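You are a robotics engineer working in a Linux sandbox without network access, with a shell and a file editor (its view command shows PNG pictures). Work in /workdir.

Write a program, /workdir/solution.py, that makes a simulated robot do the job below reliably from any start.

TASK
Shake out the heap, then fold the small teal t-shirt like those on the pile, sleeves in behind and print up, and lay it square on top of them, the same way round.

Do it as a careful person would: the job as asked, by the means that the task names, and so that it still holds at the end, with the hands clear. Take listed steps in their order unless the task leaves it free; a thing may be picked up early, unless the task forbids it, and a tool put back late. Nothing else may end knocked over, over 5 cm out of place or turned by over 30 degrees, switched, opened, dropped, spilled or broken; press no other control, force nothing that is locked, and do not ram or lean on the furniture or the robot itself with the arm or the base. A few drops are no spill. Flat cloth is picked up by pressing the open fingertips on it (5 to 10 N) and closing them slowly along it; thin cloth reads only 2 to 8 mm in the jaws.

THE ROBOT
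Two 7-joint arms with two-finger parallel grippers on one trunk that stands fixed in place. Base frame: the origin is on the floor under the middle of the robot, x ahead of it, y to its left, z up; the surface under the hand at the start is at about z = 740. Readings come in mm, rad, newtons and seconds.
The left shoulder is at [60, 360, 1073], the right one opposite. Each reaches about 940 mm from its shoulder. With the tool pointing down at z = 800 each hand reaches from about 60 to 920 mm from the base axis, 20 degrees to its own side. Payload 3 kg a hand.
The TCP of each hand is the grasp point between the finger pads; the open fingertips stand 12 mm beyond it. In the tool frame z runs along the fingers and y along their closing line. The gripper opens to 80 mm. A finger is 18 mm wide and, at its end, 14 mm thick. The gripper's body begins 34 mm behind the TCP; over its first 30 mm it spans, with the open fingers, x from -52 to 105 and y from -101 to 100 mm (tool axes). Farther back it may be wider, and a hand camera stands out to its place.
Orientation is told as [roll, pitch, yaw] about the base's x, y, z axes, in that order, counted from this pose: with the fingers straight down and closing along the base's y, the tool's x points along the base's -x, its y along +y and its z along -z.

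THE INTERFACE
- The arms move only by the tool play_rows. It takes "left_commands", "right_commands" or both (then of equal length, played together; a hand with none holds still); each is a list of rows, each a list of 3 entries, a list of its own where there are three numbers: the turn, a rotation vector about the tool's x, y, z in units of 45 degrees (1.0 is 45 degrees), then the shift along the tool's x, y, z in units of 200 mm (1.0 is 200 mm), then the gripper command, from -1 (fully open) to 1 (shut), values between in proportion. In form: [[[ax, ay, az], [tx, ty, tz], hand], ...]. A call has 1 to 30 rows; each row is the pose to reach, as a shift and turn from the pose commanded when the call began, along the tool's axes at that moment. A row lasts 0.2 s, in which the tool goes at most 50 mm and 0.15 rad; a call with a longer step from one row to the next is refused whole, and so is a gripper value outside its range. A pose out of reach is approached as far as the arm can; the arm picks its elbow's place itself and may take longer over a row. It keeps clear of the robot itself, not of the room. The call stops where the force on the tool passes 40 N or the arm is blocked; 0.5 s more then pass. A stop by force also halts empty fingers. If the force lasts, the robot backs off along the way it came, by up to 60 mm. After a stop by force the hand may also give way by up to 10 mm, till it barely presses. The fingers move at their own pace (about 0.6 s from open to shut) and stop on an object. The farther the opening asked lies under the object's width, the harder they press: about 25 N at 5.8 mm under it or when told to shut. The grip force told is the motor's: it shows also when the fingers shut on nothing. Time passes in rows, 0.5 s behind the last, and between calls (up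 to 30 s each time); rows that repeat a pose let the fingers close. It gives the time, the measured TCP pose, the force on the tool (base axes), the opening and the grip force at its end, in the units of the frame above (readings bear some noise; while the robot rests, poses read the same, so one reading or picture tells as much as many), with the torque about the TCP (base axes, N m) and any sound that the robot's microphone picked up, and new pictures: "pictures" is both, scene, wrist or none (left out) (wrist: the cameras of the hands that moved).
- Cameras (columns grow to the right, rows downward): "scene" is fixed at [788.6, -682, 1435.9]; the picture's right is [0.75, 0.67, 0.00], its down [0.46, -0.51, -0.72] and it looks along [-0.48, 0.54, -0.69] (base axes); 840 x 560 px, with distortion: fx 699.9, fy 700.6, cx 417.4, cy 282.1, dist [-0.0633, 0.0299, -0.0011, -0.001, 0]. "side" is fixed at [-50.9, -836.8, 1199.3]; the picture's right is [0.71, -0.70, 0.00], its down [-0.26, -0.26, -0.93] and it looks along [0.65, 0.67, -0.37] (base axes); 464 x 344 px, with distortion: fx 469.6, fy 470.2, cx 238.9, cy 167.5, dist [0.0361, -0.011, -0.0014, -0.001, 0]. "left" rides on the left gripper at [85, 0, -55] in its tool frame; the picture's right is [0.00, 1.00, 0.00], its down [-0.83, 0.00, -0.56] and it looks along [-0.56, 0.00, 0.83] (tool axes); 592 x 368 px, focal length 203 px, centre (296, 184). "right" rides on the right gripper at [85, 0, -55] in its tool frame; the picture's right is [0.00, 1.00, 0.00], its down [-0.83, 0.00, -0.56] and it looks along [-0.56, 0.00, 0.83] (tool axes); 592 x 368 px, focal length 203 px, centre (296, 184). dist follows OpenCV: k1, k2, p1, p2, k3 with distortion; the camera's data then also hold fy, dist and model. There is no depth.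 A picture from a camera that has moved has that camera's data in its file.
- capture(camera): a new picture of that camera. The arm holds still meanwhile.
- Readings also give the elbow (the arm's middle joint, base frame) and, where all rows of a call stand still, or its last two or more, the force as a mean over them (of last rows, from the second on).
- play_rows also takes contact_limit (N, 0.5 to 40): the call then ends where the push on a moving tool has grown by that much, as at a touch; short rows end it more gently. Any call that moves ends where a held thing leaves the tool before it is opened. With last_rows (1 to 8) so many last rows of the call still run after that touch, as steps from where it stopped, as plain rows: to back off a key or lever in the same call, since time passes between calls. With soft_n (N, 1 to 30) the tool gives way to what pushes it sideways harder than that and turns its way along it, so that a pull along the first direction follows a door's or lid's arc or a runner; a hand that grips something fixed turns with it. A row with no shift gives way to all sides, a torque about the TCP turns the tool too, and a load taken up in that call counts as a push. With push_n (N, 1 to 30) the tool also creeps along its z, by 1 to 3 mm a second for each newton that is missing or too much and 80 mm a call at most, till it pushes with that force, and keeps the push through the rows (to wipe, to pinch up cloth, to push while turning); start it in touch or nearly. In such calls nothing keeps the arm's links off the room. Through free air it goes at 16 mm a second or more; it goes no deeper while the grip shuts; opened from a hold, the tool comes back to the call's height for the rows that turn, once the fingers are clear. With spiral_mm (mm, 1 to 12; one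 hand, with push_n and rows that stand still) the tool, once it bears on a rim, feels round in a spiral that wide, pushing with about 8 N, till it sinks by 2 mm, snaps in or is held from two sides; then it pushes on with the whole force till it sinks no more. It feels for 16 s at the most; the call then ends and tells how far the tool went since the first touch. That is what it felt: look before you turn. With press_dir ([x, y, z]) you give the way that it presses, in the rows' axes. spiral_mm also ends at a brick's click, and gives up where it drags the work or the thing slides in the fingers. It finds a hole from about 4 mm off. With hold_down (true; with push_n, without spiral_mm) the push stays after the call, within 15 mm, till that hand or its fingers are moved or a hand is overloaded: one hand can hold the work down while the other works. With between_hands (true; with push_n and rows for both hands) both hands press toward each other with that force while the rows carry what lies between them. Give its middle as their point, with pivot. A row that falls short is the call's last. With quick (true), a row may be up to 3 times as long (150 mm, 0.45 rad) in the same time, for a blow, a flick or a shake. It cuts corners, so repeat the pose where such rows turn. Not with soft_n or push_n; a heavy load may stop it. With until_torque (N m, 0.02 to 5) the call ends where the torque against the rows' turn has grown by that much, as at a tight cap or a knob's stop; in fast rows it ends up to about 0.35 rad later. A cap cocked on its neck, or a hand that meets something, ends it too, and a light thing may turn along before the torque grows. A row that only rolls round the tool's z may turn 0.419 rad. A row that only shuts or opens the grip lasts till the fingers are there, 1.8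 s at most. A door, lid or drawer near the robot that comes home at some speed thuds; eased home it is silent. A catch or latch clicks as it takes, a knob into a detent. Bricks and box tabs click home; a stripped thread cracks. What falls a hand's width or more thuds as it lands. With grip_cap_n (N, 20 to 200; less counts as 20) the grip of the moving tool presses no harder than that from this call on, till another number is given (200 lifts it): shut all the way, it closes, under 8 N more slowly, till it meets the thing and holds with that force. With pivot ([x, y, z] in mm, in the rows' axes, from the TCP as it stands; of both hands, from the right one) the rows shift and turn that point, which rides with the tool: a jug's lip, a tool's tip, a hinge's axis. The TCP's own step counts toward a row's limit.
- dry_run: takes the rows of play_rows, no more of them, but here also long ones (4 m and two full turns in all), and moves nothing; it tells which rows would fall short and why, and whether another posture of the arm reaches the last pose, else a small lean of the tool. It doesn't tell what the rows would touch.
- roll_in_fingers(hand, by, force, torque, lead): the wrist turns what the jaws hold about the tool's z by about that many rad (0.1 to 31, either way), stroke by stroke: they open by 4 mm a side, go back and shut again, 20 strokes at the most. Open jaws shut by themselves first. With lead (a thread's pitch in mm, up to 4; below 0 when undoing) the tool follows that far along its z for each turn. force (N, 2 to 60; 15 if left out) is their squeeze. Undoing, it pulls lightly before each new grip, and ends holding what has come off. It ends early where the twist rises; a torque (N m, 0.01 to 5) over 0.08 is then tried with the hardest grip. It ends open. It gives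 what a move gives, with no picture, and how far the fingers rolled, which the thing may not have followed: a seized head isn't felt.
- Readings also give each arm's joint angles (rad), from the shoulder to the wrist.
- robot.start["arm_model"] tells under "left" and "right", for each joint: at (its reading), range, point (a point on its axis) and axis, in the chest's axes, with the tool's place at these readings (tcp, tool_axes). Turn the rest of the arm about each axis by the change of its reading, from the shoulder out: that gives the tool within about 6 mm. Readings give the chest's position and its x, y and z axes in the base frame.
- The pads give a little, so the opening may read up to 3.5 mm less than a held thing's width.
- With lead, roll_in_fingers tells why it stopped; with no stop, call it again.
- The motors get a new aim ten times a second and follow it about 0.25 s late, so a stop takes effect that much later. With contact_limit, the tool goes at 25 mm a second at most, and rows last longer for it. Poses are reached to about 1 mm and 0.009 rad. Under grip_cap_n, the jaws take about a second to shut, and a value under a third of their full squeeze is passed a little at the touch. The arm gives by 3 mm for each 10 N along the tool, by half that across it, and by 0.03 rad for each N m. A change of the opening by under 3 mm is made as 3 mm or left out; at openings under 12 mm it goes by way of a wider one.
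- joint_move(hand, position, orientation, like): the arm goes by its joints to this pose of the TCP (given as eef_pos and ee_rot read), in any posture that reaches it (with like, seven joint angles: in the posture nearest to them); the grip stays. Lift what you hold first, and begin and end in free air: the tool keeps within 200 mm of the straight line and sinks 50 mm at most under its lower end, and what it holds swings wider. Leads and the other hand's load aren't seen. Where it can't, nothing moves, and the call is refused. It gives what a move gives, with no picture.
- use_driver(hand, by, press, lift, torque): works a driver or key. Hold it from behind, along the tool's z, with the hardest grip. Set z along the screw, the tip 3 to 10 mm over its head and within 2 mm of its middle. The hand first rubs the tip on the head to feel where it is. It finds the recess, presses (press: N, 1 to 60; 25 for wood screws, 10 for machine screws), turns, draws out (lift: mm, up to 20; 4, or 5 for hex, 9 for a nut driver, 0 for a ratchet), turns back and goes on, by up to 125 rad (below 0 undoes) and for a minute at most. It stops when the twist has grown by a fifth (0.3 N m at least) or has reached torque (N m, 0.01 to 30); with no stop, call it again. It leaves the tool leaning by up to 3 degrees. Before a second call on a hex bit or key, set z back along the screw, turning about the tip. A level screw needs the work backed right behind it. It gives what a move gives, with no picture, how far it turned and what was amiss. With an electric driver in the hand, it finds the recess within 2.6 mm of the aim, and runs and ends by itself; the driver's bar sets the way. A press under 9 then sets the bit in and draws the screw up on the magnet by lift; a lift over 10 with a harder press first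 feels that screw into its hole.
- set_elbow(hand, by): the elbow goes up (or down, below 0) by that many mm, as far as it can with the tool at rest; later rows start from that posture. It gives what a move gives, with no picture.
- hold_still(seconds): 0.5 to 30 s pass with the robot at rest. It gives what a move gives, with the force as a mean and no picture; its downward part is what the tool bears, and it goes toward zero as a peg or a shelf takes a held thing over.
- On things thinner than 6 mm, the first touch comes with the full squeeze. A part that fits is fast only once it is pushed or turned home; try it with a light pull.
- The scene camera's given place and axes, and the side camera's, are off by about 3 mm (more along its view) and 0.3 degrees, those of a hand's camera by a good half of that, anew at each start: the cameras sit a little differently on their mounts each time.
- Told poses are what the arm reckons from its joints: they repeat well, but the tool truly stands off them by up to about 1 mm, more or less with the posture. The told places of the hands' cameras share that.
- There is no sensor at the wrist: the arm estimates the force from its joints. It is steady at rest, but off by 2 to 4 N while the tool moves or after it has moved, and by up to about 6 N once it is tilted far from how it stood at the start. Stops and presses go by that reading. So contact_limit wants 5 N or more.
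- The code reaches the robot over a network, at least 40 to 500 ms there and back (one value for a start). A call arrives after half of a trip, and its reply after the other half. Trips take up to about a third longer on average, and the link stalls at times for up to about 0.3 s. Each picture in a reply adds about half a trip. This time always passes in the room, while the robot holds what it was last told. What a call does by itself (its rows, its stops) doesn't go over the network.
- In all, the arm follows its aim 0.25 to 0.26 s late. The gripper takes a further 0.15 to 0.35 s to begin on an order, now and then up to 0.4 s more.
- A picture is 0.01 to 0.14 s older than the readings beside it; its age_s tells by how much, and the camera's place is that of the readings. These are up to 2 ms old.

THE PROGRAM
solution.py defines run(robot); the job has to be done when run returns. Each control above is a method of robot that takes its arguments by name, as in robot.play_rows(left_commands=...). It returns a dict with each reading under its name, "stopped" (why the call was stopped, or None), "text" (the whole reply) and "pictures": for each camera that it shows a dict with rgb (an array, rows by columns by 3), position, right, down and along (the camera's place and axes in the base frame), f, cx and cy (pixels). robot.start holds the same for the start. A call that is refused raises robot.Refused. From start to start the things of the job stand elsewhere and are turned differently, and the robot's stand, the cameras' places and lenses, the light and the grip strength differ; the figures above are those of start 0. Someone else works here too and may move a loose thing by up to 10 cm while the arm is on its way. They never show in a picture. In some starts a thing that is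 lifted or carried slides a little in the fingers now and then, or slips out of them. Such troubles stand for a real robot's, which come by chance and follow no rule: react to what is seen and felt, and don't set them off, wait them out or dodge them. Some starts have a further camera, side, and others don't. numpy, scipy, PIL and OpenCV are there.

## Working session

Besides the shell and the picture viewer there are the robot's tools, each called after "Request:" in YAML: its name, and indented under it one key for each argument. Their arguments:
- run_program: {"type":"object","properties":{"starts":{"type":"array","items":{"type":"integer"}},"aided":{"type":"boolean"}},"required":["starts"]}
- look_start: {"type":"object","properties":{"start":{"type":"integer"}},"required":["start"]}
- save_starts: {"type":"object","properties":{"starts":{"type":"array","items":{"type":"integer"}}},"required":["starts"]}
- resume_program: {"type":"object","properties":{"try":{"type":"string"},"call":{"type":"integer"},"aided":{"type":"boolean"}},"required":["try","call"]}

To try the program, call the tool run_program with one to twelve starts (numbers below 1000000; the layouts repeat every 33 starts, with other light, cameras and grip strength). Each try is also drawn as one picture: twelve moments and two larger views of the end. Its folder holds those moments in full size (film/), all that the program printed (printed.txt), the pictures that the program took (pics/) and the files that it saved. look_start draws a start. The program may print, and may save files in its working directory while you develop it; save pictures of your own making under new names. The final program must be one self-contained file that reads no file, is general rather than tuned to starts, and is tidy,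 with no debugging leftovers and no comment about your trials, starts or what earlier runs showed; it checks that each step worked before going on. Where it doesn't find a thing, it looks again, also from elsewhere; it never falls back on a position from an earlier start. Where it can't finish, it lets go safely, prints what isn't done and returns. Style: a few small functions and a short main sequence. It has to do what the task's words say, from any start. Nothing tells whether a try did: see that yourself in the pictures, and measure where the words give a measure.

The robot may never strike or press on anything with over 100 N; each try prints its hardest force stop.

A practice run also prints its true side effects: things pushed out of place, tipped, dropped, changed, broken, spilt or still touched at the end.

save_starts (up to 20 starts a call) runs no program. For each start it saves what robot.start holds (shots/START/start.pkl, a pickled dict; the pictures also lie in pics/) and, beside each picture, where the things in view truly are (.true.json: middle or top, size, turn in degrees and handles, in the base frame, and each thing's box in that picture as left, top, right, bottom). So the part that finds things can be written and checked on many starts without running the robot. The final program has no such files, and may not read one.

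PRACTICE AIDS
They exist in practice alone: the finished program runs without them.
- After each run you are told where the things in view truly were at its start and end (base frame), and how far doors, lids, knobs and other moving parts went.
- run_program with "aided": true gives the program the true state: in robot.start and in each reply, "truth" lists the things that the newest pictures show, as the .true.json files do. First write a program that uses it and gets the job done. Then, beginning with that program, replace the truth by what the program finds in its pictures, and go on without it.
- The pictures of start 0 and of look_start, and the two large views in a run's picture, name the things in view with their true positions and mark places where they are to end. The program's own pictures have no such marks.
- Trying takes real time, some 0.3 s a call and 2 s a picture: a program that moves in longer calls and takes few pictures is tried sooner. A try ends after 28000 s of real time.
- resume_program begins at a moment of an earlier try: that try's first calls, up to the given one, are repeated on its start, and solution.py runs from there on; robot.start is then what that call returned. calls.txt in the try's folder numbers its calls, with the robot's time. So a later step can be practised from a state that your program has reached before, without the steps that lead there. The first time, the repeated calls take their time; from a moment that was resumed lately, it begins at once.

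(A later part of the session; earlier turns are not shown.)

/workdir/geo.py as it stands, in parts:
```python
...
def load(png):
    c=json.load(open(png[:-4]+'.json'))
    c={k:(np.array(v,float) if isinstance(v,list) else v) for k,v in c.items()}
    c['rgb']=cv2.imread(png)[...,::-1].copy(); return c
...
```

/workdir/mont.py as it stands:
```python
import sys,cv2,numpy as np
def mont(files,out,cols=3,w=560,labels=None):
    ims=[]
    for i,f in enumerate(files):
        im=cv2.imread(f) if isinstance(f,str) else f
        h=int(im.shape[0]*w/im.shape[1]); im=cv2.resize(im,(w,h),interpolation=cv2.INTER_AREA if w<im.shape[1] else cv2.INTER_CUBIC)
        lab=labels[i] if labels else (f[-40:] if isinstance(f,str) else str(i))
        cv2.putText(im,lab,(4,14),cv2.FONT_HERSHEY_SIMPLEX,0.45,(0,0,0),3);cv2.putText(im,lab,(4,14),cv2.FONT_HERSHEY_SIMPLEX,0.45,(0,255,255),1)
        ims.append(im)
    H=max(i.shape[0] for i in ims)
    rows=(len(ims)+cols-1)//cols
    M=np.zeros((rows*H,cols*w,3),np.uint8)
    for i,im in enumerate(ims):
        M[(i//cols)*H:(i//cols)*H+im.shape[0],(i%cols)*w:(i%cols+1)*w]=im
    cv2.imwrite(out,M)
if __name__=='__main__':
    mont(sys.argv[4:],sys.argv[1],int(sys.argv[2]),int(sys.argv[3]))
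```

```bash
cd /workdir && cat src/c_fold.py src/c_lay.py src/dbg.py exp.py mk.sh sm.sh common.py
```

```text
# ---------------------------------------------------------------- folding

def side_hold(hand, frame, side, spot, roll):
    """Axes for closing across the shirt; at long reach the hand leans, and its camera must be on the rising side."""
    flip = Rotation.from_rotvec([0, 0, np.pi * (reach_to(hand, spot) > 810)]).as_matrix()
    return tool_axes(roll=side * roll, yaw=frame.angle) @ flip


def fold_side(arms, table, view, frame, own_hand):
    """Lay the sleeve and the hem's corner of one side over onto the back, together."""
    side = SIDE[own_hand]
    mirror = np.array([1, side])
    sleeve = corner_of(view.outline, frame, SLEEVE_TIP * mirror, [0.25, 0.97] * mirror) - [3, 14] * mirror
    corner = corner_of(view.outline, frame, HEM_CORNER * mirror, [-0.4, 0.9] * mirror) + [14, -8] * mirror
    far = OTHER[own_hand] if reach_to(OTHER[own_hand], frame.place(sleeve)) < 790 else own_hand
    holds, goals = {}, {}
    for hand, start, out, height in ((far, sleeve, -16, 32), (OTHER[far], corner, 46, 24)):
        end = frame.place([start[0], side * out])
        short = max(0.0, reach_to(hand, end) - 855)
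        end += short * unit(heading(SHOULDER[hand] - end))
        holds[hand] = Aim(at_height(frame.place(start), TABLE + 0.5), side_hold(hand, frame, side, end, -0.06), 34.0)
        goals[hand] = Aim(at_height(end, TABLE + height + min(short, 12)), side_hold(hand, frame, side, end, 0.3))
    for hand in sorted(holds, key=lambda hand: hand != own_hand):
        arms.travel(hand, at_height(holds[hand].at, 850), holds[hand].axes)
    print("side", own_hand, far, sleeve.round(), corner.round())
    take_hold(arms, holds)
    swing_over(arms, goals, 0.38)
    let_go(arms, HANDS, -side * frame.left, 35)
    return table.look_at_shirt(OTHER[far])


def fold_sides(arms, table, view, frame):
    edge = edge_of(HALF_SHIRT)
    for hand in HANDS:
        view = fold_side(arms, table, view, frame, hand)
        edge = edge[SIDE[hand] * edge[:, 1] < FOLD_LINE - 12]
        frame = settle(edge, view.outline, frame)[0]
        own = frame.local(view.outline)
        widths = [(SIDE[hand] * own[np.abs(own[:, 0] - up) < 8, 1]).max(initial=0) for up in range(20, 340, 50)]
        show(view.picture, "side", [view.outline, frame.place(edge_of(HALF_SHIRT))]); print("   widths", np.int32(widths))
        if np.abs(np.array(widths) - FOLD_LINE).max() > 20:
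            raise Setback(f"the {hand} side is not folded straight")
    return view, frame


def press_side_folds(arms, strip, half_width):
    """Set the long creases by pressing the open fingertips on them."""
    spots = [{hand: Aim(at_height(strip.place([up, SIDE[hand] * (half_width - 11)]), TABLE + height),
                        abreast(hand, strip.angle + np.pi / 2, lean=0.25), 34.0) for hand in HANDS}
             for up, height in ((325, 20), (235, 20), (145, 18), (55, 18))]
    spots = [spot for spot in spots if all(reach_to(hand, aim.at) < 820 for hand, aim in spot.items())]
    for hand in sorted(HANDS, key=lambda hand: -arms.aim[hand].at[2]):
        arms.travel(hand, spots[0][hand].at + at_height(strip.left * SIDE[hand] * 30, 120), spots[0][hand].axes)
    arms.move(*({hand: aim._replace(at=aim.at + [0, 0, height]) for hand, aim in spot.items()}
                for spot in spots for height in (40, 16, 6, 2, 0, 40)))


def fold_in_half(arms, table, view, frame):
    """Lay the hem over onto the collar; gives the frame at the middle of the new crease."""
    strip, half_width, length = fit_strip(view.outline, frame)
    print("strip", round(half_width), round(length))
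    press_side_folds(arms, strip, half_width)
    across, holds = strip.angle + np.pi / 2, {}
    for hand in HANDS:
        corner = corner_of(view.outline, strip, [0, SIDE[hand] * half_width], [-1, SIDE[hand]], 50)
        holds[hand] = Aim(at_height(strip.place(corner + [6, -SIDE[hand] * 8]), TABLE + 1), abreast(hand, across, 0.25, 0.06), 36.0)
    take_hold(arms, holds)
    back = np.clip(strip.place([length, 0])[0] - 790, 0, 140)
    if back > 10:
        arms.move(*({hand: Aim(arms.aim[hand].at + at_height(-strip.up * distance, 14)) for hand in HANDS}
                    for distance in (0, back)), {}, step=25)
        strip = Frame(strip.place([-back, 0]), strip.angle)
    span = span_of(arms) + 6
    swing_over(arms, {hand: Aim(at_height(strip.place([length + 5, SIDE[hand] * span / 2]), TABLE + 36),
                                abreast(hand, across, 0.25, -0.4)) for hand in HANDS}, 0.32)
    let_go(arms, HANDS, strip.up)
    arms.move({hand: Aim(arms.aim[hand].at + [0, SIDE[hand] * 70, 40]) for hand in HANDS})
    table.shirt_at = strip.place([285, 0])
    view = table.look_at_shirt()
    packet, half_width, length = fit_strip(view.outline, strip)
    show(view.picture, "packet", [view.outline], [packet.origin], r=150); print("packet", round(half_width), round(length), round(squareness(view.outline), 2))
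    if abs(half_width - FOLD_LINE) > 16 or abs(length - 198) > 26:
        raise Setback("the shirt is not folded to the pile's size")
    return packet


# ---------------------------------------------------------------- onto the pile

def find_pile(table):
    """The frame at the centre of the pile; its print lies towards the end away from the collar."""
    view = table.look_at_pile(PILE_TOP - 8)
    middle, spots = middle_of(view.outline), print_in(view, PILE_TOP)
    if len(spots) < 300:
        raise Setback("the print on the pile does not show")
    table.pile = view.outline
    pile = settle(edge_of(HALF_FOLDED), view.outline, Frame(middle, heading(middle - spots.mean(0))))[0]
    show(view.picture, "pile", [view.outline, pile.place(edge_of(HALF_FOLDED))], [spots.mean(0)], r=150, z=PILE_TOP - 8)
    print("pile", pile.origin.round(), round(np.degrees(pile.angle) - 90), len(spots), pile.local(spots.mean(0)).round())
    return pile


def lift_by_crease(arms, packet):
    """Pinch a ridge in the middle of the crease, which keeps the hanging shirt stiff, and lift it."""
    spot, axes = packet.place([22, 0]), tool_axes(yaw=packet.angle + np.pi / 2)
    arms.travel("right", at_height(spot, 880), axes)
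    take_hold(arms, {"right": Aim(at_height(spot, TABLE + 7), axes, 66.0)}, press=10)
    arms.move(*({"right": Aim(at_height(packet.place([along, 0]), TABLE + up))}
                for along, up in ((30, 60), (50, 105), (82, 140), (115, 262))), {})
    check_hold(arms, ["right"])


def lay_on_pile(arms, pile):
    """Turn the hanging shirt round and draw it down over the pile, from the collar's end to the near one."""
    end = np.interp(arms.grip("right"), [5, 6.5], [-68, -52])
    start = pile.place([end + 167, 0])
    yaw = max(pile.angle - np.pi / 2, heading(start - SHOULDER["right"]) - 2.04)
    now = arms.aim["right"]
    halfway = Aim(at_height((now.at[:2] + start) / 2, PILE_TOP + 220), tool_axes(yaw=(tool_angles(now.axes)[2] + yaw) / 2))
    arms.move({"right": halfway}, {"right": Aim(at_height(start, PILE_TOP + 205), tool_axes(yaw=yaw))}, {}, {})
    check_hold(arms, ["right"])
    arms.move(*({"right": Aim(at_height(start - pile.up * 167 * np.sin(angle), PILE_TOP + 27 + 130 * np.cos(angle)),
                              tool_axes(roll=0.5 * np.sin(angle), yaw=yaw))}
                for angle in np.linspace(0, np.pi / 2, 7)), {}, step=25)
    now = arms.aim["right"]
    arms.move({"right": Aim(now.at + [0, 0, 3], gap=30.0)}, {}, {}, {}, {}, {},
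              *({"right": Aim(now.at - now.axes[:, 2] * distance)} for distance in (25, 90)), step=25)


def pat_flat(arms, pile):
    """Pat the shirt down all over with the open fingertips."""
    axes = tool_axes(yaw=pile.angle)
    arms.travel("right", at_height(pile.place([-72, 40]), PILE_TOP + 110), axes)
    for spot in pile.place([[-72, 40], [-72, -40], [-25, -40], [-25, 40], [22, 40], [22, -40], [64, -38], [64, 38]]):
        arms.move(rise(arms, ["right"], max(PILE_TOP + 70 - arms.aim["right"].at[2], 0)),
                  {"right": Aim(at_height(spot, PILE_TOP + 70), axes, 40.0)}, {"right": Aim(at_height(spot, PILE_TOP + 41))})
        arms.move({"right": Aim(at_height(spot, PILE_TOP + 5))}, contact_limit=10)


def check_pile(table, pile):
    view = table.look_at_pile(PILE_TOP + 10)
    own, spots = pile.local(view.outline), print_in(view, PILE_TOP + 25)
    show(view.picture, "end", [view.outline, pile.place(edge_of(HALF_FOLDED))], r=150, z=PILE_TOP + 10)
    print("end", own.min(0).round(), own.max(0).round(), len(spots), pile.local(spots.mean(0)).round())


# ---- dev only
import pickle, traceback
class Spy:
    def __init__(s,r): s.r=r; s.start=r.start; s.Refused=r.Refused; s.n=0; s.t=0
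    def __getattr__(s,k):
        f=getattr(s.r,k)
        def g(**a):
            o=f(**a); s.n+=1; s.t=o.get('t',s.t)
            if o.get('stopped') and 'as was asked' not in o['stopped']: print('  [%d] STOP'%s.n,o['stopped'][:110])
            for kk,v in o.items():
                if 'reach' in kk or 'short' in kk: print('  [%d]'%s.n,kk,str(v)[:200])
            if k=='capture' and o.get('truth'):
                t=o['truth']; t=t.get('things') if isinstance(t,dict) else t
                for x in t:
                    if x['name'].startswith('small') and (x['lies_open'],x['top_z'])!=s.__dict__.get('lo'): s.lo=(x['lies_open'],x['top_z']); print('  [%d] t=%.0f'%(s.n,s.t),'top',x['top_z'],'open',x['lies_open'])
            return o
        return g
_k=[0]
def show(picture,tag,lines=(),pts=(),c=None,r=280,z=744):
    im=from_above(picture,np.clip(picture['rgb'][...,::-1]*1.25,0,255).astype(np.uint8),z)
    cols=[(0,0,255),(0,255,255),(255,0,255)]
    for i,l in enumerate(lines): cv2.polylines(im,[np.int32(np.round(l-MAP_ORIGIN))],True,cols[i%3],1)
    for p in pts: cv2.circle(im,tuple(int(v) for v in np.round(p[:2]-MAP_ORIGIN)),3,(0,128,255),-1)
    if c is None: c=middle_of(lines[0])
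    x,y=(np.array(c)-MAP_ORIGIN).astype(int)
    im=cv2.copyMakeBorder(im,r,r,r,r,0)[y:y+2*r,x:x+2*r]
    _k[0]+=1; cv2.imwrite('d%02d_%s.jpg'%(_k[0],tag),np.ascontiguousarray(im.transpose(1,0,2)[::-1,::-1]))

import os
START=int(os.getcwd().split('start')[-1]) if 'start' in os.getcwd() else 0
def guarded(f):
    def run(robot):
        robot=Spy(robot)
        try: f(robot)
        except Exception as e:
            tb=traceback.extract_tb(e.__traceback__); print('FAIL',repr(e)[:200],[t.name for t in tb][2:],'call',robot.n)
    return run

@guarded
def run(robot):
    arms = Arms(robot)
    table = Table(arms); print('front',table.front,'lane',table.lane)
    view, frame = spread_out(arms, table)
    view, frame = fold_sides(arms, table, view, frame)
    packet = fold_in_half(arms, table, view, frame)
    pile = find_pile(table)
    lift_by_crease(arms, packet)
    lay_on_pile(arms, pile)
    check_pile(table, pile)
    pat_flat(arms, pile)
    check_pile(table, pile)
cat src/a_base.py src/b_spread.py $(ls src/c_*.py 2>/dev/null) src/dbg.py exp.py > solution.py; python -c "import ast;ast.parse(open('solution.py').read())"; date
# summary montage of a run batch: sh sm.sh 021 cols width [glob]
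python mont.py tmp/a.png ${2:-6} ${3:-320} $(ls runs/$1_*/${4:-d*}.jpg)

def edge_of(half):
    corners = np.vstack([half, half[-2::-1] * [1, -1], half[:1]])
    return np.vstack([np.linspace(a, b, max(1,int(np.linalg.norm(b - a) / 5)), endpoint=False)
                      for a, b in zip(corners, corners[1:])])
HALF_STRIP=np.array([[0,88],[362,88],[382,49],[360,0]],float)
HALF_PACKET=np.array([[-94,78],[-84,86],[68,86],[95,48],[85,0]],float)
class T0(Table):
    def __init__(s,arms,front,lane,pile,at):
        s.arms=arms; s.front=front; s.lane=lane; s.hem=front+35; s.shirt_at=np.array(at,float)
        s.pile=Frame(pile[:2],np.radians(pile[2]+90)).place(edge_of(HALF_PACKET))
def save(p,tag,gain=1.4):
    _k[0]+=1; cv2.imwrite('d%02d_%s.jpg'%(_k[0],tag),np.clip(p['rgb'][...,::-1]*gain,0,255).astype(np.uint8))
def snap(arms,cam,tag,box=None):
    p=dict(arms.robot.capture(camera=cam)['pictures'][cam])
    if box: p['rgb']=p['rgb'][box[1]:box[3],box[0]:box[2]]
    if cam=='left' and box: p['rgb']=p['rgb'][::-1,::-1]
    save(p,tag)
def variant(n):
    f='/tmp/variant'; k=int(open(f).read()) if os.path.exists(f) else 0
    open(f,'w').write(str(k+1)); return k%n
```

```bash
cd /workdir && ls runs/039_* | head -80; sh sm.sh 039 7 280
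```

```text
runs/039_start0:
calls.txt
d01_heap.jpg
d02_lay.jpg
d03_flat.jpg
film
film.png
pics
printed.txt
solution.py

runs/039_start14:
calls.txt
d01_heap.jpg
film
film.png
pics
printed.txt
solution.py

runs/039_start16:
calls.txt
d01_heap.jpg
d02_lay.jpg
d03_flat.jpg
film
film.png
pics
printed.txt
solution.py

runs/039_start2:
calls.txt
d01_heap.jpg
d02_lay.jpg
d03_flat.jpg
d04_side.jpg
film
film.png
pics
printed.txt
solution.py

runs/039_start32:
calls.txt
d01_heap.jpg
d02_lay.jpg
d03_flat.jpg
d04_side.jpg
film
film.png
pics
printed.txt
solution.py

runs/039_start6:
calls.txt
d01_heap.jpg
d02_lay.jpg
d03_flat.jpg
d04_side.jpg
d05_side.jpg
d06_packet.jpg
d07_pile.jpg
d08_end.jpg
d09_end.jpg
film
film.png
pics
printed.txt
solution.py
```

View /workdir/tmp/a.png

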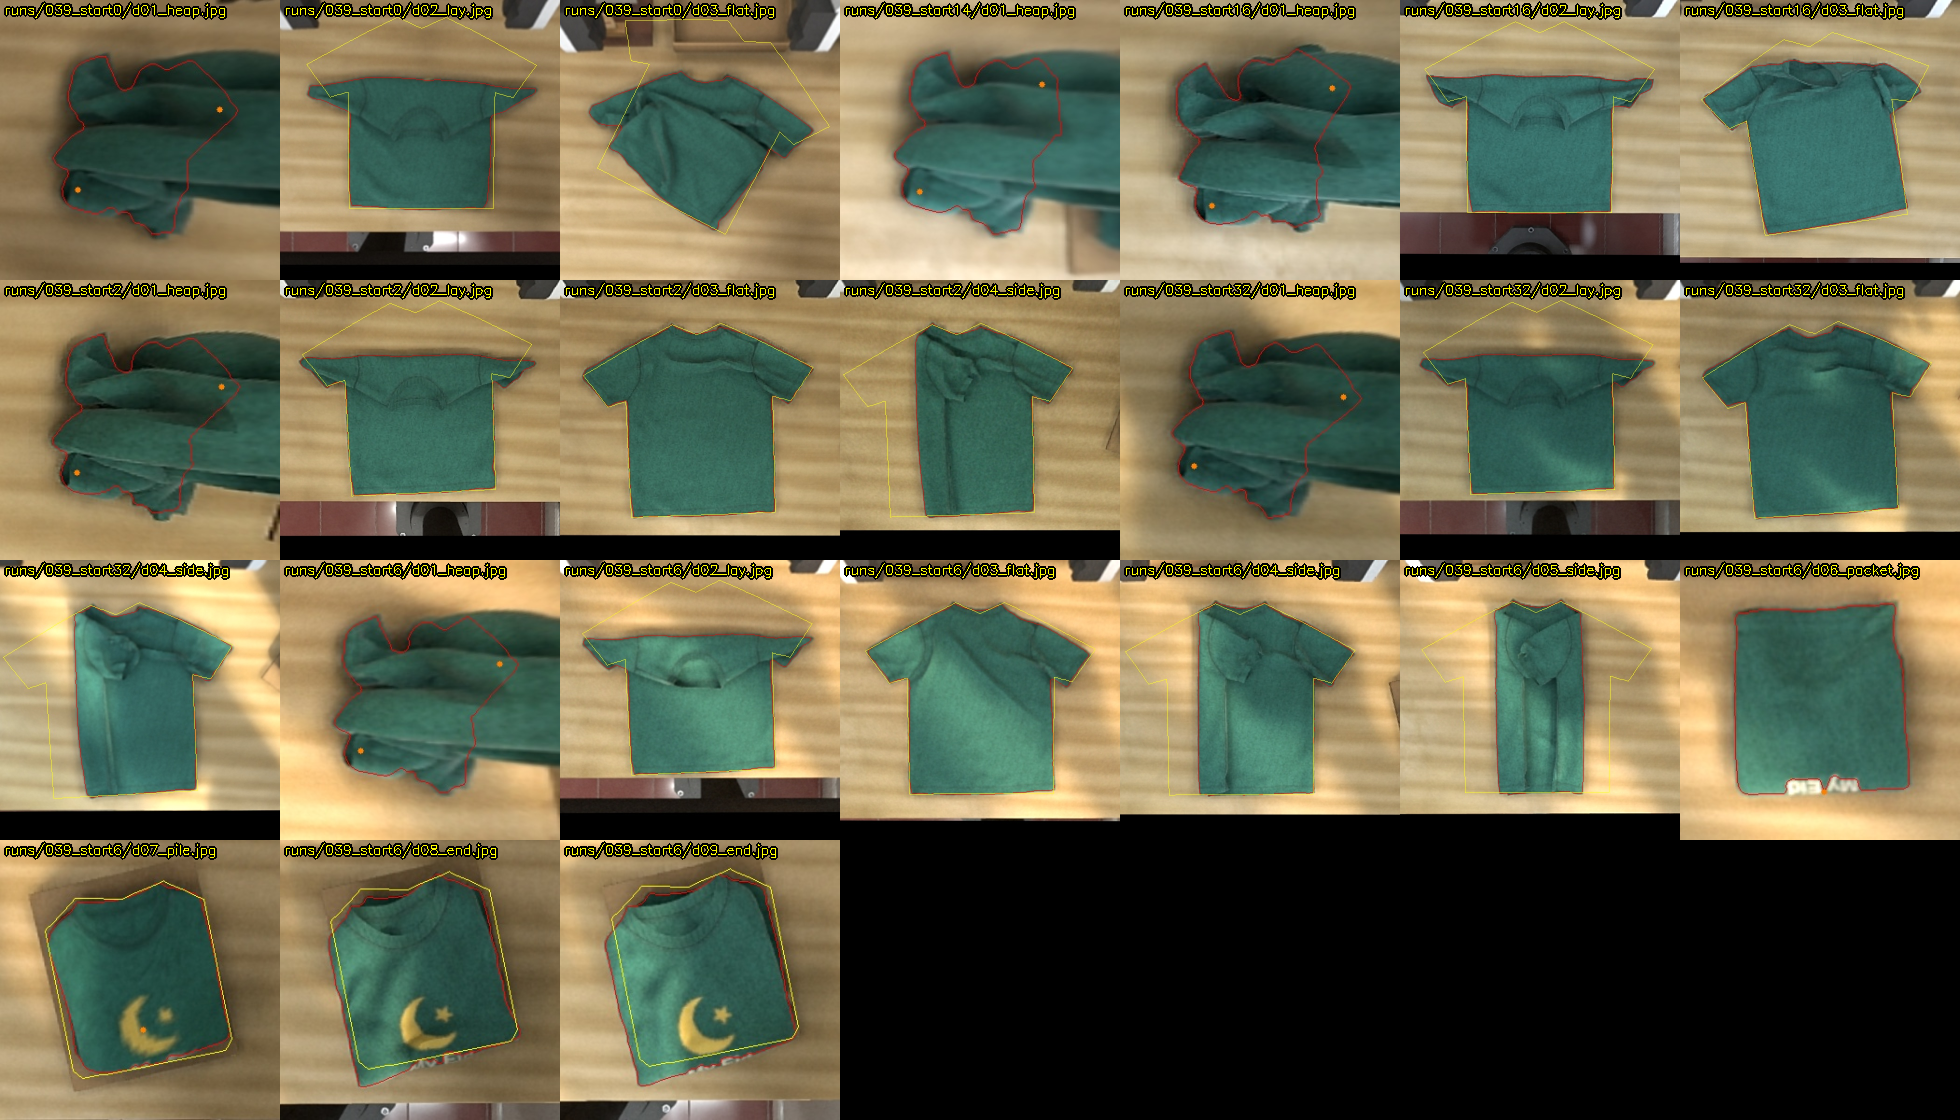

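View /workdir/runs/039_start14/film.png

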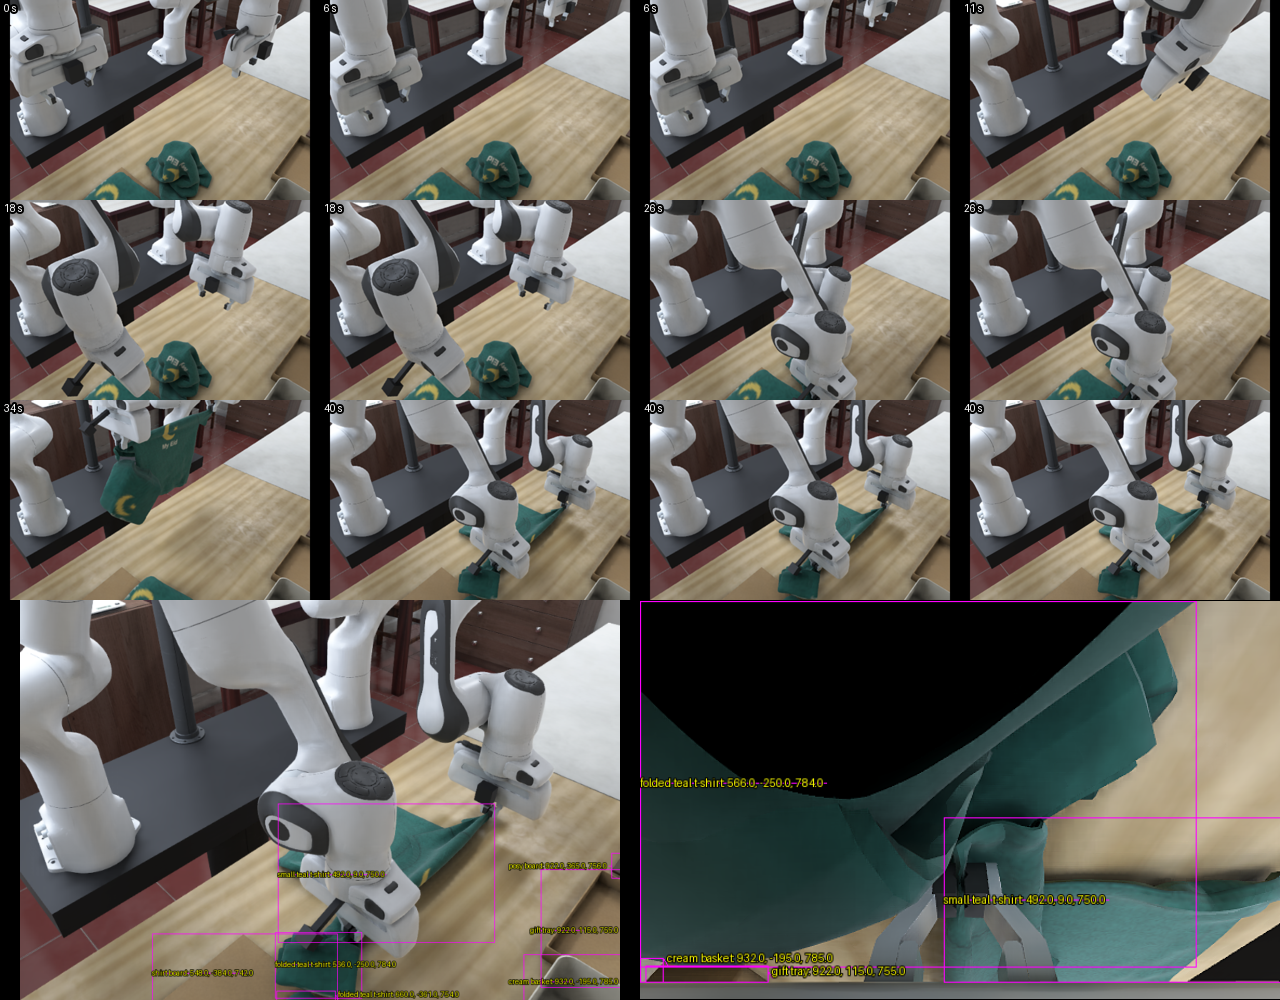

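```bash
cd /workdir && cat runs/039_start14/printed.txt; cat runs/039_start14/calls.txt | cut -c1-150; ls runs/039_start14/pics runs/039_start14/film; ls shots/14 shots/14/pics; cat shots/14/pics/*scene.true.json | head -c 2500
```

```text
  [4] t=4 top 856.0 open 0.23
front 275.0 lane 28.0
grip {'left': 3.3, 'right': 3.7}
span 426 [3.3, 3.7]
  [23] STOP stopped in row 15 (right hand): the force on the tool passed its limit at 40 N (the readings are from after th
FAIL Setback('stopped in row 15 (right hand): the force on the tool passed its limit at 40 N (the readings are from after the stop); the commanded pose is now the measured one') ['spread_out', 'shake_out', 'move'] call 23
1 1.1 s joint_move
2 2.6 s joint_move
3 3.5 s play_rows
4 3.6 s capture
5 6.0 s joint_move
6 8.2 s joint_move
7 9.0 s play_rows
8 9.2 s capture
9 11.1 s joint_move
10 11.3 s capture
11 15.4 s joint_move
12 18.0 s joint_move
13 18.2 s capture
14 18.4 s capture
15 20.4 s play_rows
16 20.5 s capture
17 20.7 s capture
18 23.0 s play_rows
19 26.2 s play_rows
20 30.1 s play_rows
21 33.9 s play_rows
22 35.8 s play_rows
23 39.5 s play_rows
runs/039_start14/film:
00_0s.png
01_6s.png
02_6s.png
03_11s.png
04_18s.png
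05_18s.png
06_26s.png
07_26s.png
08_34s.png
09_40s.png
10_40s.png
11_40s.png

runs/039_start14/pics:
000_left.json
000_left.png
000_right.json
000_right.png
000_scene.json
000_scene.png
000_side.json
000_side.png
004_left.json
004_left.png
009_right.json
009_right.png
012_right.json
012_right.png
016_left.json
016_left.png
017_right.json
017_right.png
019_left.json
019_left.png
020_right.json
020_right.png
shots/14:
pics
start.pkl

shots/14/pics:
000_left.json
000_left.png
000_left.true.json
000_right.json
000_right.png
000_right.true.json
000_scene.json
000_scene.png
000_scene.true.json
000_side.json
000_side.png
000_side.true.json
{"time_s": 0.0, "things": [{"name": "small teal t-shirt", "centre": [566.0, -187.0, 774.0], "corners": [[469.0, -230.0, 743.0], [599.0, -298.0, 759.0], [654.0, -127.0, 749.0], [507.0, -102.0, 755.0]], "top_z": 856.0, "own_corners": [[664.0, -159.0, 743.0], [572.0, -152.0, 741.0], [500.0, -112.0, 744.0], [598.0, -283.0, 746.0]], "lies_open": 0.23, "neck": [470.0, -224.0, 751.0], "box": [379, 394, 565, 573]}, {"name": "folded teal t-shirt", "centre": [543.0, -388.0, 775.0], "size": [180.0, 199.0, 20.0], "yaw": -86.0, "tilt": 0, "foot_top_z": [764.0, 785.0], "box": [191, 480, 421, 573]}, {"name": "folded teal t-shirt", "centre": [548.0, -381.0, 754.0], "size": [180.0, 199.0, 20.0], "yaw": -88.0, "tilt": 0, "foot_top_z": [741.0, 766.0], "box": [329, 492, 429, 573]}, {"name": "shirt board", "centre": [548.0, -384.0, 742.0], "size": [200.0, 240.0, 4.0], "yaw": -87.0, "tilt": 0, "foot_top_z": [740.0, 744.0], "box": [185, 467, 438, 573]}, {"name": "gift tray", "centre": [922.0, 115.0, 755.0], "size": [225.0, 275.0, 30.0], "yaw": -90.0, "tilt": 0, "foot_top_z": [740.0, 770.0], "box": [729, 377, 845, 542]}]}
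```

```bash
cd /workdir && python - <<'E'
import cv2,numpy as np
a=cv2.imread('runs/039_start14/film/08_34s.png'); print(a.shape)
b=cv2.imread('shots/14/pics/000_scene.png')[380:560,180:580]
c=cv2.imread('shots/14/pics/000_right.png')
d=cv2.imread('shots/14/pics/000_side.png')
b=cv2.resize(b,None,fx=2.5,fy=2.5,interpolation=cv2.INTER_CUBIC)
W=1700
o=np.zeros((1000,W,3),np.uint8)
o[:a.shape[0],:a.shape[1]]=a[:1000,:W]
o[:b.shape[0],700:700+b.shape[1]]=np.clip(b*1.3,0,255)
o[500:500+c.shape[0],700:700+c.shape[1]]=c
o[600:600+d.shape[0],:d.shape[1]]=d
cv2.imwrite('tmp/a.png',o)
E
python - <<'E'
import json,glob
for s in range(33):
    t={}
    for f in glob.glob(f'/workdir/shots/{s}/pics/*.true.json'):
        for x in json.load(open(f))['things']:
            t.setdefault(x['name'],{})[tuple(x['centre'])]=x
    sh=list(t.get('small teal t-shirt',{}).values()); p=sorted(t.get('folded teal t-shirt',{}).values(),key=lambda x:-x['centre'][2])
    if sh and p:
        import numpy as np
        oc=np.array(sh[0]['own_corners'])
        print(s,'heap',sh[0]['centre'],'c4',oc[3],'pile',p[0]['centre'],p[0]['yaw'],'d=%.0f'%np.linalg.norm(np.array(sh[0]['centre'][:2])-p[0]['centre'][:2]))
    else: print(s,list(t))
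E
```

```text
(400, 640, 3)
0 heap [437.0, -487.0, 774.0] c4 [ 468. -584.  741.] pile [430.0, -768.0, 774.0] -86.0 d=281
1 heap [639.0, -127.0, 774.0] c4 [ 658. -227.  741.] pile [667.0, -420.0, 774.0] -77.0 d=294
2 heap [627.0, -49.0, 774.0] c4 [ 661. -145.  741.] pile [575.0, -331.0, 774.0] -109.0 d=287
3 heap [492.0, -82.0, 774.0] c4 [ 503. -183.  741.] pile [557.0, -368.0, 774.0] -72.0 d=293
4 heap [725.0, -239.0, 774.0] c4 [ 753. -337.  741.] pile [632.0, -472.0, 774.0] -98.0 d=251
5 heap [572.0, -291.0, 774.0] c4 [ 593. -391.  741.] pile [626.0, -581.0, 774.0] -99.0 d=295
6 heap [497.0, -69.0, 774.0] c4 [ 536. -163.  741.] pile [402.0, -331.0, 774.0] -76.0 d=279
7 heap [688.0, -91.0, 774.0] c4 [ 716. -188.  745.] pile [602.0, -294.0, 774.0] -84.0 d=220
8 heap [468.0, -481.0, 774.0] c4 [ 506. -575.  741.] pile [424.0, -776.0, 774.0] -122.0 d=298
9 ['small teal t-shirt']
10 heap [446.0, -111.0, 774.0] c4 [ 469. -210.  741.] pile [517.0, -422.0, 774.0] -87.0 d=319
11 heap [497.0, -75.0, 774.0] c4 [ 541. -166.  741.] pile [522.0, -323.0, 774.0] -111.0 d=249
12 heap [616.0, -64.0, 774.0] c4 [ 656. -157.  741.] pile [583.0, -328.0, 774.0] -110.0 d=266
13 heap [617.0, -76.0, 774.0] c4 [ 623. -177.  741.] pile [555.0, -304.0, 774.0] -89.0 d=236
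14 heap [566.0, -187.0, 774.0] c4 [ 598. -283.  746.] pile [543.0, -388.0, 775.0] -86.0 d=202
15 heap [447.0, -481.0, 774.0] c4 [ 507. -563.  741.] pile [460.0, -734.0, 774.0] -94.0 d=253
16 heap [737.0, -220.0, 774.0] c4 [ 793. -305.  741.] pile [700.0, -492.0, 774.0] -66.0 d=275
17 heap [400.0, -168.0, 774.0] c4 [ 444. -259.  741.] pile [499.0, -430.0, 774.0] -82.0 d=280
18 ['small teal t-shirt']
19 heap [644.0, -130.0, 774.0] c4 [ 692. -219.  741.] pile [611.0, -417.0, 774.0] -120.0 d=289
20 heap [630.0, -130.0, 774.0] c4 [ 687. -214.  741.] pile [679.0, -404.0, 774.0] -101.0 d=278
21 heap [508.0, -84.0, 774.0] c4 [ 564. -169.  741.] pile [576.0, -337.0, 774.0] -94.0 d=262
22 heap [505.0, -82.0, 774.0] c4 [ 564. -165.  741.] pile [510.0, -351.0, 774.0] -104.0 d=269
23 heap [511.0, -203.0, 774.0] c4 [ 546. -298.  741.] pile [390.0, -425.0, 774.0] -88.0 d=253
24 heap [647.0, -108.0, 774.0] c4 [ 686. -202.  741.] pile [596.0, -381.0, 774.0] -80.0 d=278
25 heap [677.0, -170.0, 774.0] c4 [ 720. -261.  741.] pile [648.0, -491.0, 774.0] -71.0 d=322
26 heap [528.0, -339.0, 774.0] c4 [ 558. -436.  741.] pile [480.0, -607.0, 774.0] -57.0 d=272
27 heap [470.0, -83.0, 774.0] c4 [ 483. -184.  741.] pile [425.0, -349.0, 774.0] -69.0 d=270
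28 heap [494.0, -58.0, 774.0] c4 [ 520. -156.  741.] pile [601.0, -353.0, 774.0] -73.0 d=314
29 heap [540.0, -131.0, 774.0] c4 [ 581. -224.  741.] pile [493.0, -361.0, 774.0] -79.0 d=235
30 heap [491.0, -365.0, 774.0] c4 [ 535. -456.  741.] pile [527.0, -679.0, 774.0] -107.0 d=316
31 heap [564.0, -188.0, 774.0] c4 [ 586. -287.  741.] pile [521.0, -471.0, 774.0] -109.0 d=286
32 heap [604.0, -57.0, 774.0] c4 [ 629. -155.  741.] pile [629.0, -376.0, 774.0] -125.0 d=320
```

View /workdir/tmp/a.png

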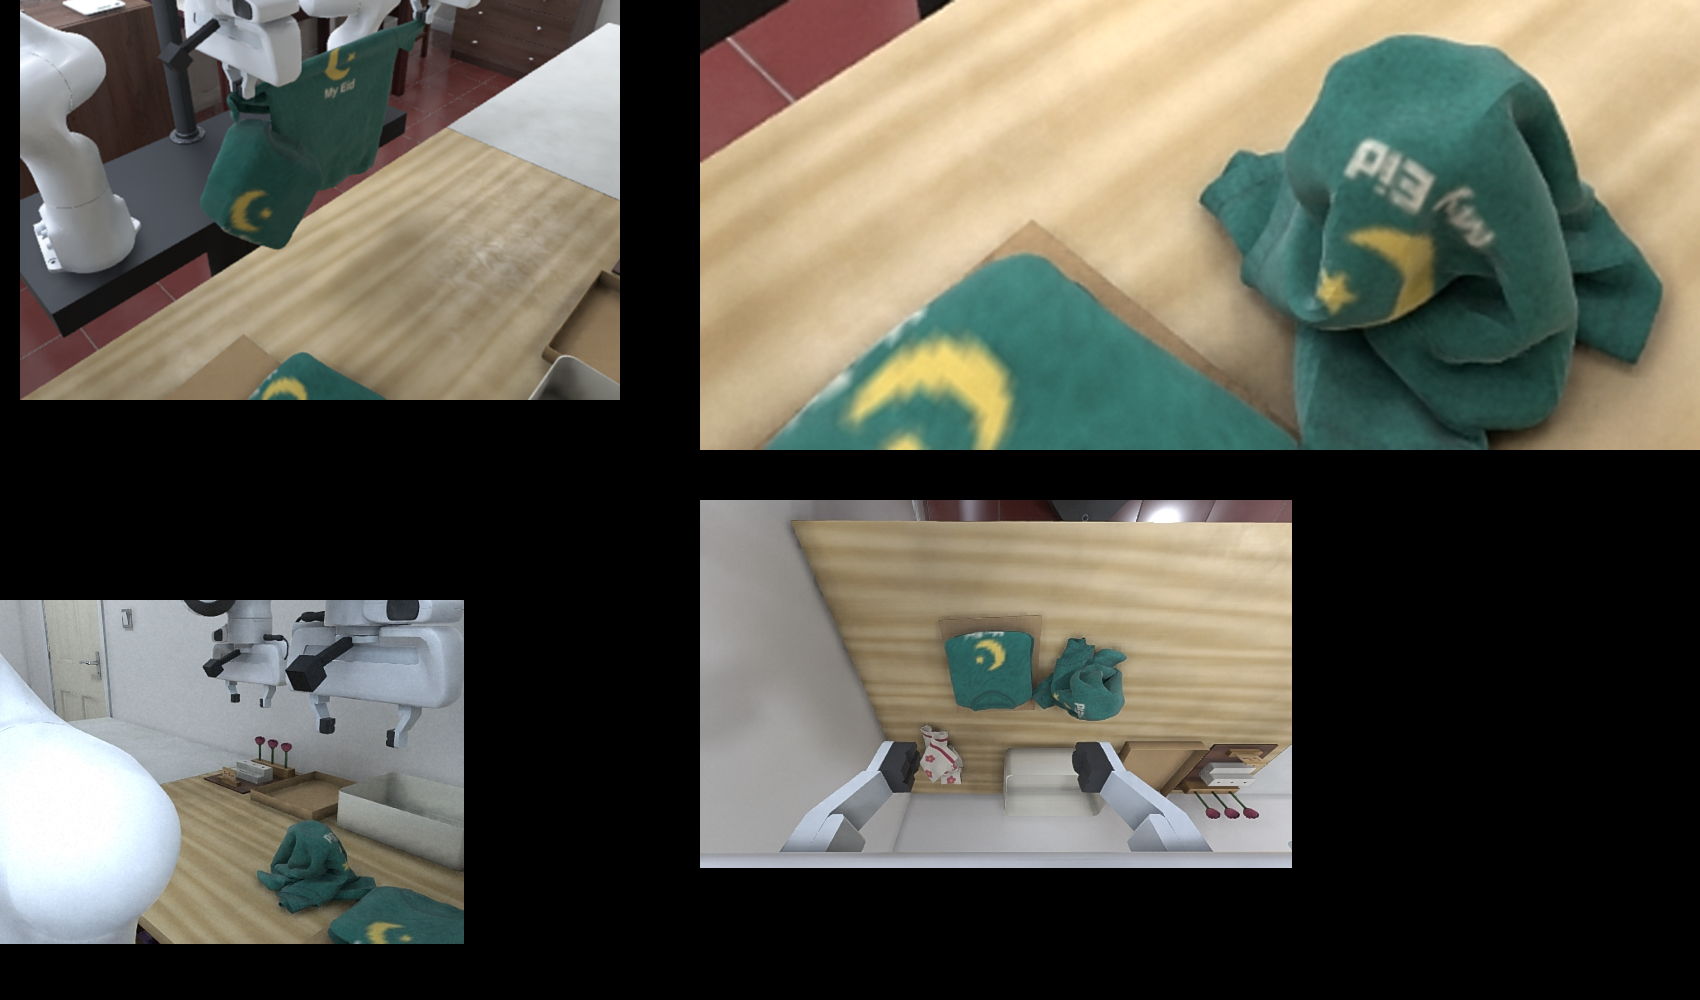

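```bash
cd /workdir && grep -l -i "left the\|slip" runs/*/printed.txt | while read f; do echo "$f: $(grep -i -m2 'left the\|slip' $f | cut -c1-170 | tr '\n' '|')"; done; ls runs | wc -l; for s in 0 2 6 16 32; do echo $s; grep -A3 edge runs/039_start$s/printed.txt | tr '\n' ' '; echo; done; nproc
```

```text
runs/010_start2/printed.txt: stopped: stopped in row 28 (left hand): the held thing left the tool; the commanded pose is now the measured one|
runs/021_start0/printed.txt:   [19] STOP stopped in row 4 (left hand): the held thing left the tool; the commanded pose is now the measured one|
runs/022_start0/printed.txt:   [19] STOP stopped in row 4 (left hand): the held thing left the tool; the commanded pose is now the measured one|
runs/022_start14/printed.txt:   [21] STOP stopped in row 4 (right hand): the held thing left the tool; the commanded pose is now the measured one|
runs/022_start2/printed.txt:   [21] STOP stopped in row 4 (left hand): the held thing left the tool; the commanded pose is now the measured one|
68
0
edge 262 100 0.096 edge 254 92 0.085 grip {'left': 3.1, 'right': 2.3}   [36] t=68 top 781.0 open 0.67 flat 0.6 0.0 
2
edge 280 87 0.074 edge 274 80 0.121 grip {'left': 3.0, 'right': 2.2}   [38] t=72 top 766.0 open 0.95 flat 1.0 1.0 
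6
edge 278 91 0.073 edge 272 75 0.109 grip {'left': 2.8, 'right': 2.3}   [36] t=76 top 762.0 open 0.96 flat 1.0 1.0 
16
edge 276 80 0.159 edge 274 81 0.148 grip {'left': 2.2, 'right': 3.0}   [36] t=79 top 788.0 open 0.84 flat 1.0 0.23 
32
edge 279 87 0.076 edge 273 78 0.106 grip {'left': 2.2, 'right': 2.4}   [36] t=74 top 767.0 open 0.95 flat 1.0 1.0 
2
```

```bash
cd /workdir && cat runs/039_start2/printed.txt | tail -12; tail -14 runs/039_start2/calls.txt; cat runs/039_start32/printed.txt | tail -6;  tail -4 runs/039_start32/calls.txt; cat runs/039_start6/printed.txt
```

```text
  [28] t=50 top 761.0 open 0.72
lay 1.0 0.0 [348.  85.]
edge 280 87 0.074
edge 274 80 0.121
grip {'left': 3.0, 'right': 2.2}
  [38] t=72 top 766.0 open 0.95
flat 1.0 1.0
side left left [286. 216.] [ 17. 132.]
grip {'left': 2.6, 'right': 3.3}
  [50] t=95 top 772.0 open 0.73
   widths [75 80 82 84 84 85 83]
FAIL Refused('it found no way there; nothing moved') ['fold_sides', 'fold_side', 'travel', 'g', 'call', '_answer'] call 51
38 72.2 s capture
39 74.5 s joint_move
40 77.7 s joint_move
41 79.7 s play_rows
42 81.3 s play_rows
43 84.0 s play_rows
44 85.4 s play_rows
45 86.5 s play_rows
46 89.6 s joint_move
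47 90.7 s play_rows
48 93.5 s joint_move
49 95.2 s play_rows
50 95.3 s capture
51 98.7 s joint_move
flat 1.0 1.0
side left left [289. 214.] [ 14. 132.]
grip {'left': 2.9, 'right': 3.4}
  [48] t=100 top 772.0 open 0.73
   widths [80 84 88 88 87 85 85]
FAIL Refused('it found no way there; nothing moved') ['fold_sides', 'fold_side', 'travel', 'g', 'call', '_answer'] call 49
46 97.8 s joint_move
47 99.5 s play_rows
48 99.8 s capture
49 103.7 s joint_move
  [3] t=4 top 856.0 open 0.23
front 228.0 lane 90.0
grip {'left': 2.5, 'right': 3.0}
span 429 [2.5, 3.0]
  [26] t=53 top 778.0 open 0.72
lay 1.0 0.0 [243.  82.]
edge 278 91 0.073
edge 272 75 0.109
grip {'left': 2.8, 'right': 2.3}
  [36] t=76 top 762.0 open 0.96
flat 1.0 1.0
side left left [284. 210.] [ 19. 133.]
grip {'left': 4.1, 'right': 2.5}
  [48] t=104 top 768.0 open 0.75
   widths [84 85 85 84 84 83 81]
side right left [ 277. -212.] [  20. -137.]
grip {'left': 2.5, 'right': 2.3}
  [60] t=129 top 768.0 open 0.55
   widths [92 92 93 94 94 92 90]
strip 86 386
grip {'left': 2.5, 'right': 3.0}
  [73] t=163 top 772.0 open 0.29
packet 91 198 0.92
pile [ 399. -331.] -79 1726 [-56.   4.]
grip {'right': 8.5}
  [87] t=198 top 832.0 open 0.26
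end [-113.  -90.] [96. 95.] 1494 [-61.  12.]
  [108] t=237 top 813.0 open 0.27
end [-114.  -83.] [ 93. 100.] 1646 [-64.  16.]
```

View /workdir/runs/039_start2/film.png

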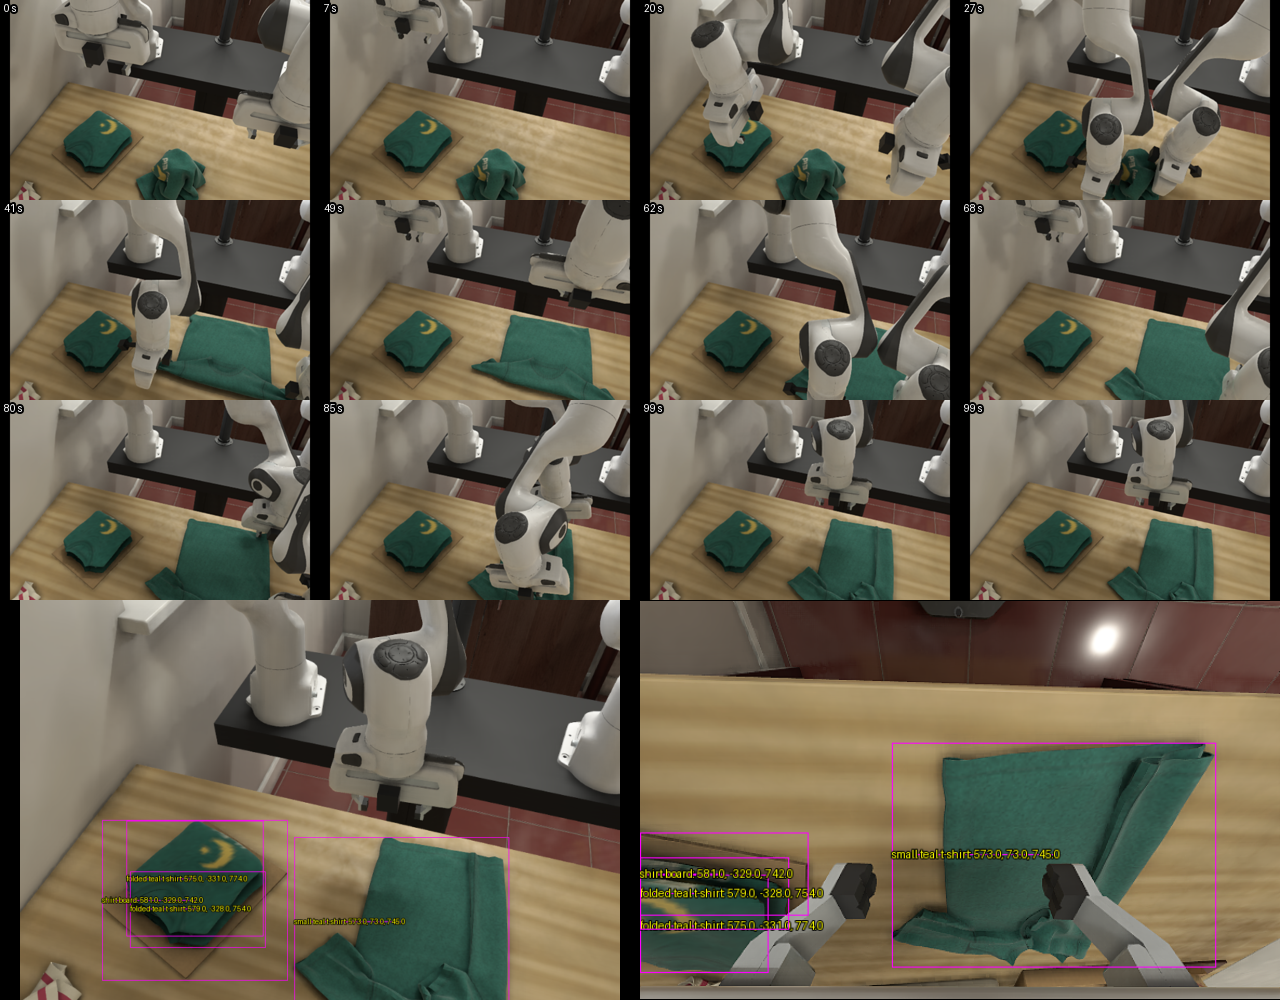

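```bash
cd /workdir && python - <<'E'
import cv2,numpy as np
ims=[]
for s in (0,16,2,32):
    a=cv2.imread(f'runs/039_start{s}/d02_lay.jpg')[120:330,30:530]
    ims.append(cv2.resize(np.clip(a*1.35,0,255).astype(np.uint8),None,fx=1.8,fy=1.8,interpolation=cv2.INTER_CUBIC))
cv2.imwrite('tmp/a.png',np.vstack([np.hstack(ims[:2]),np.hstack(ims[2:])]))
E
sed -n 24,36p runs/039_start0/calls.txt; head -8 runs/039_start0/printed.txt runs/039_start16/printed.txt
```

```text
24 44.3 s joint_move
25 45.8 s play_rows
26 45.9 s capture
27 49.2 s joint_move
28 51.7 s joint_move
29 53.6 s play_rows
30 56.4 s play_rows
31 58.8 s play_rows
32 60.5 s play_rows
33 63.2 s joint_move
34 66.5 s joint_move
35 67.8 s play_rows
36 67.9 s capture
==> runs/039_start0/printed.txt <==
  [3] t=3 top 856.0 open 0.23
front 229.0 lane -131.0
grip {'left': 3.4, 'right': 3.1}
span 431 [3.4, 3.1]
  [26] t=46 top 765.0 open 0.67
lay 0.97 0.0 [ 279. -141.]
edge 262 100 0.096
edge 254 92 0.085

==> runs/039_start16/printed.txt <==
  [3] t=3 top 856.0 open 0.23
front 473.0 lane 0.0
  [14] t=21 top 854.0 open 0.23
grip {'left': 1.6, 'right': 2.4}
span 430 [1.6, 2.4]
  [26] t=55 top 766.0 open 0.71
lay 1.0 0.0 [483.  -8.]
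edge 276 80 0.159
```

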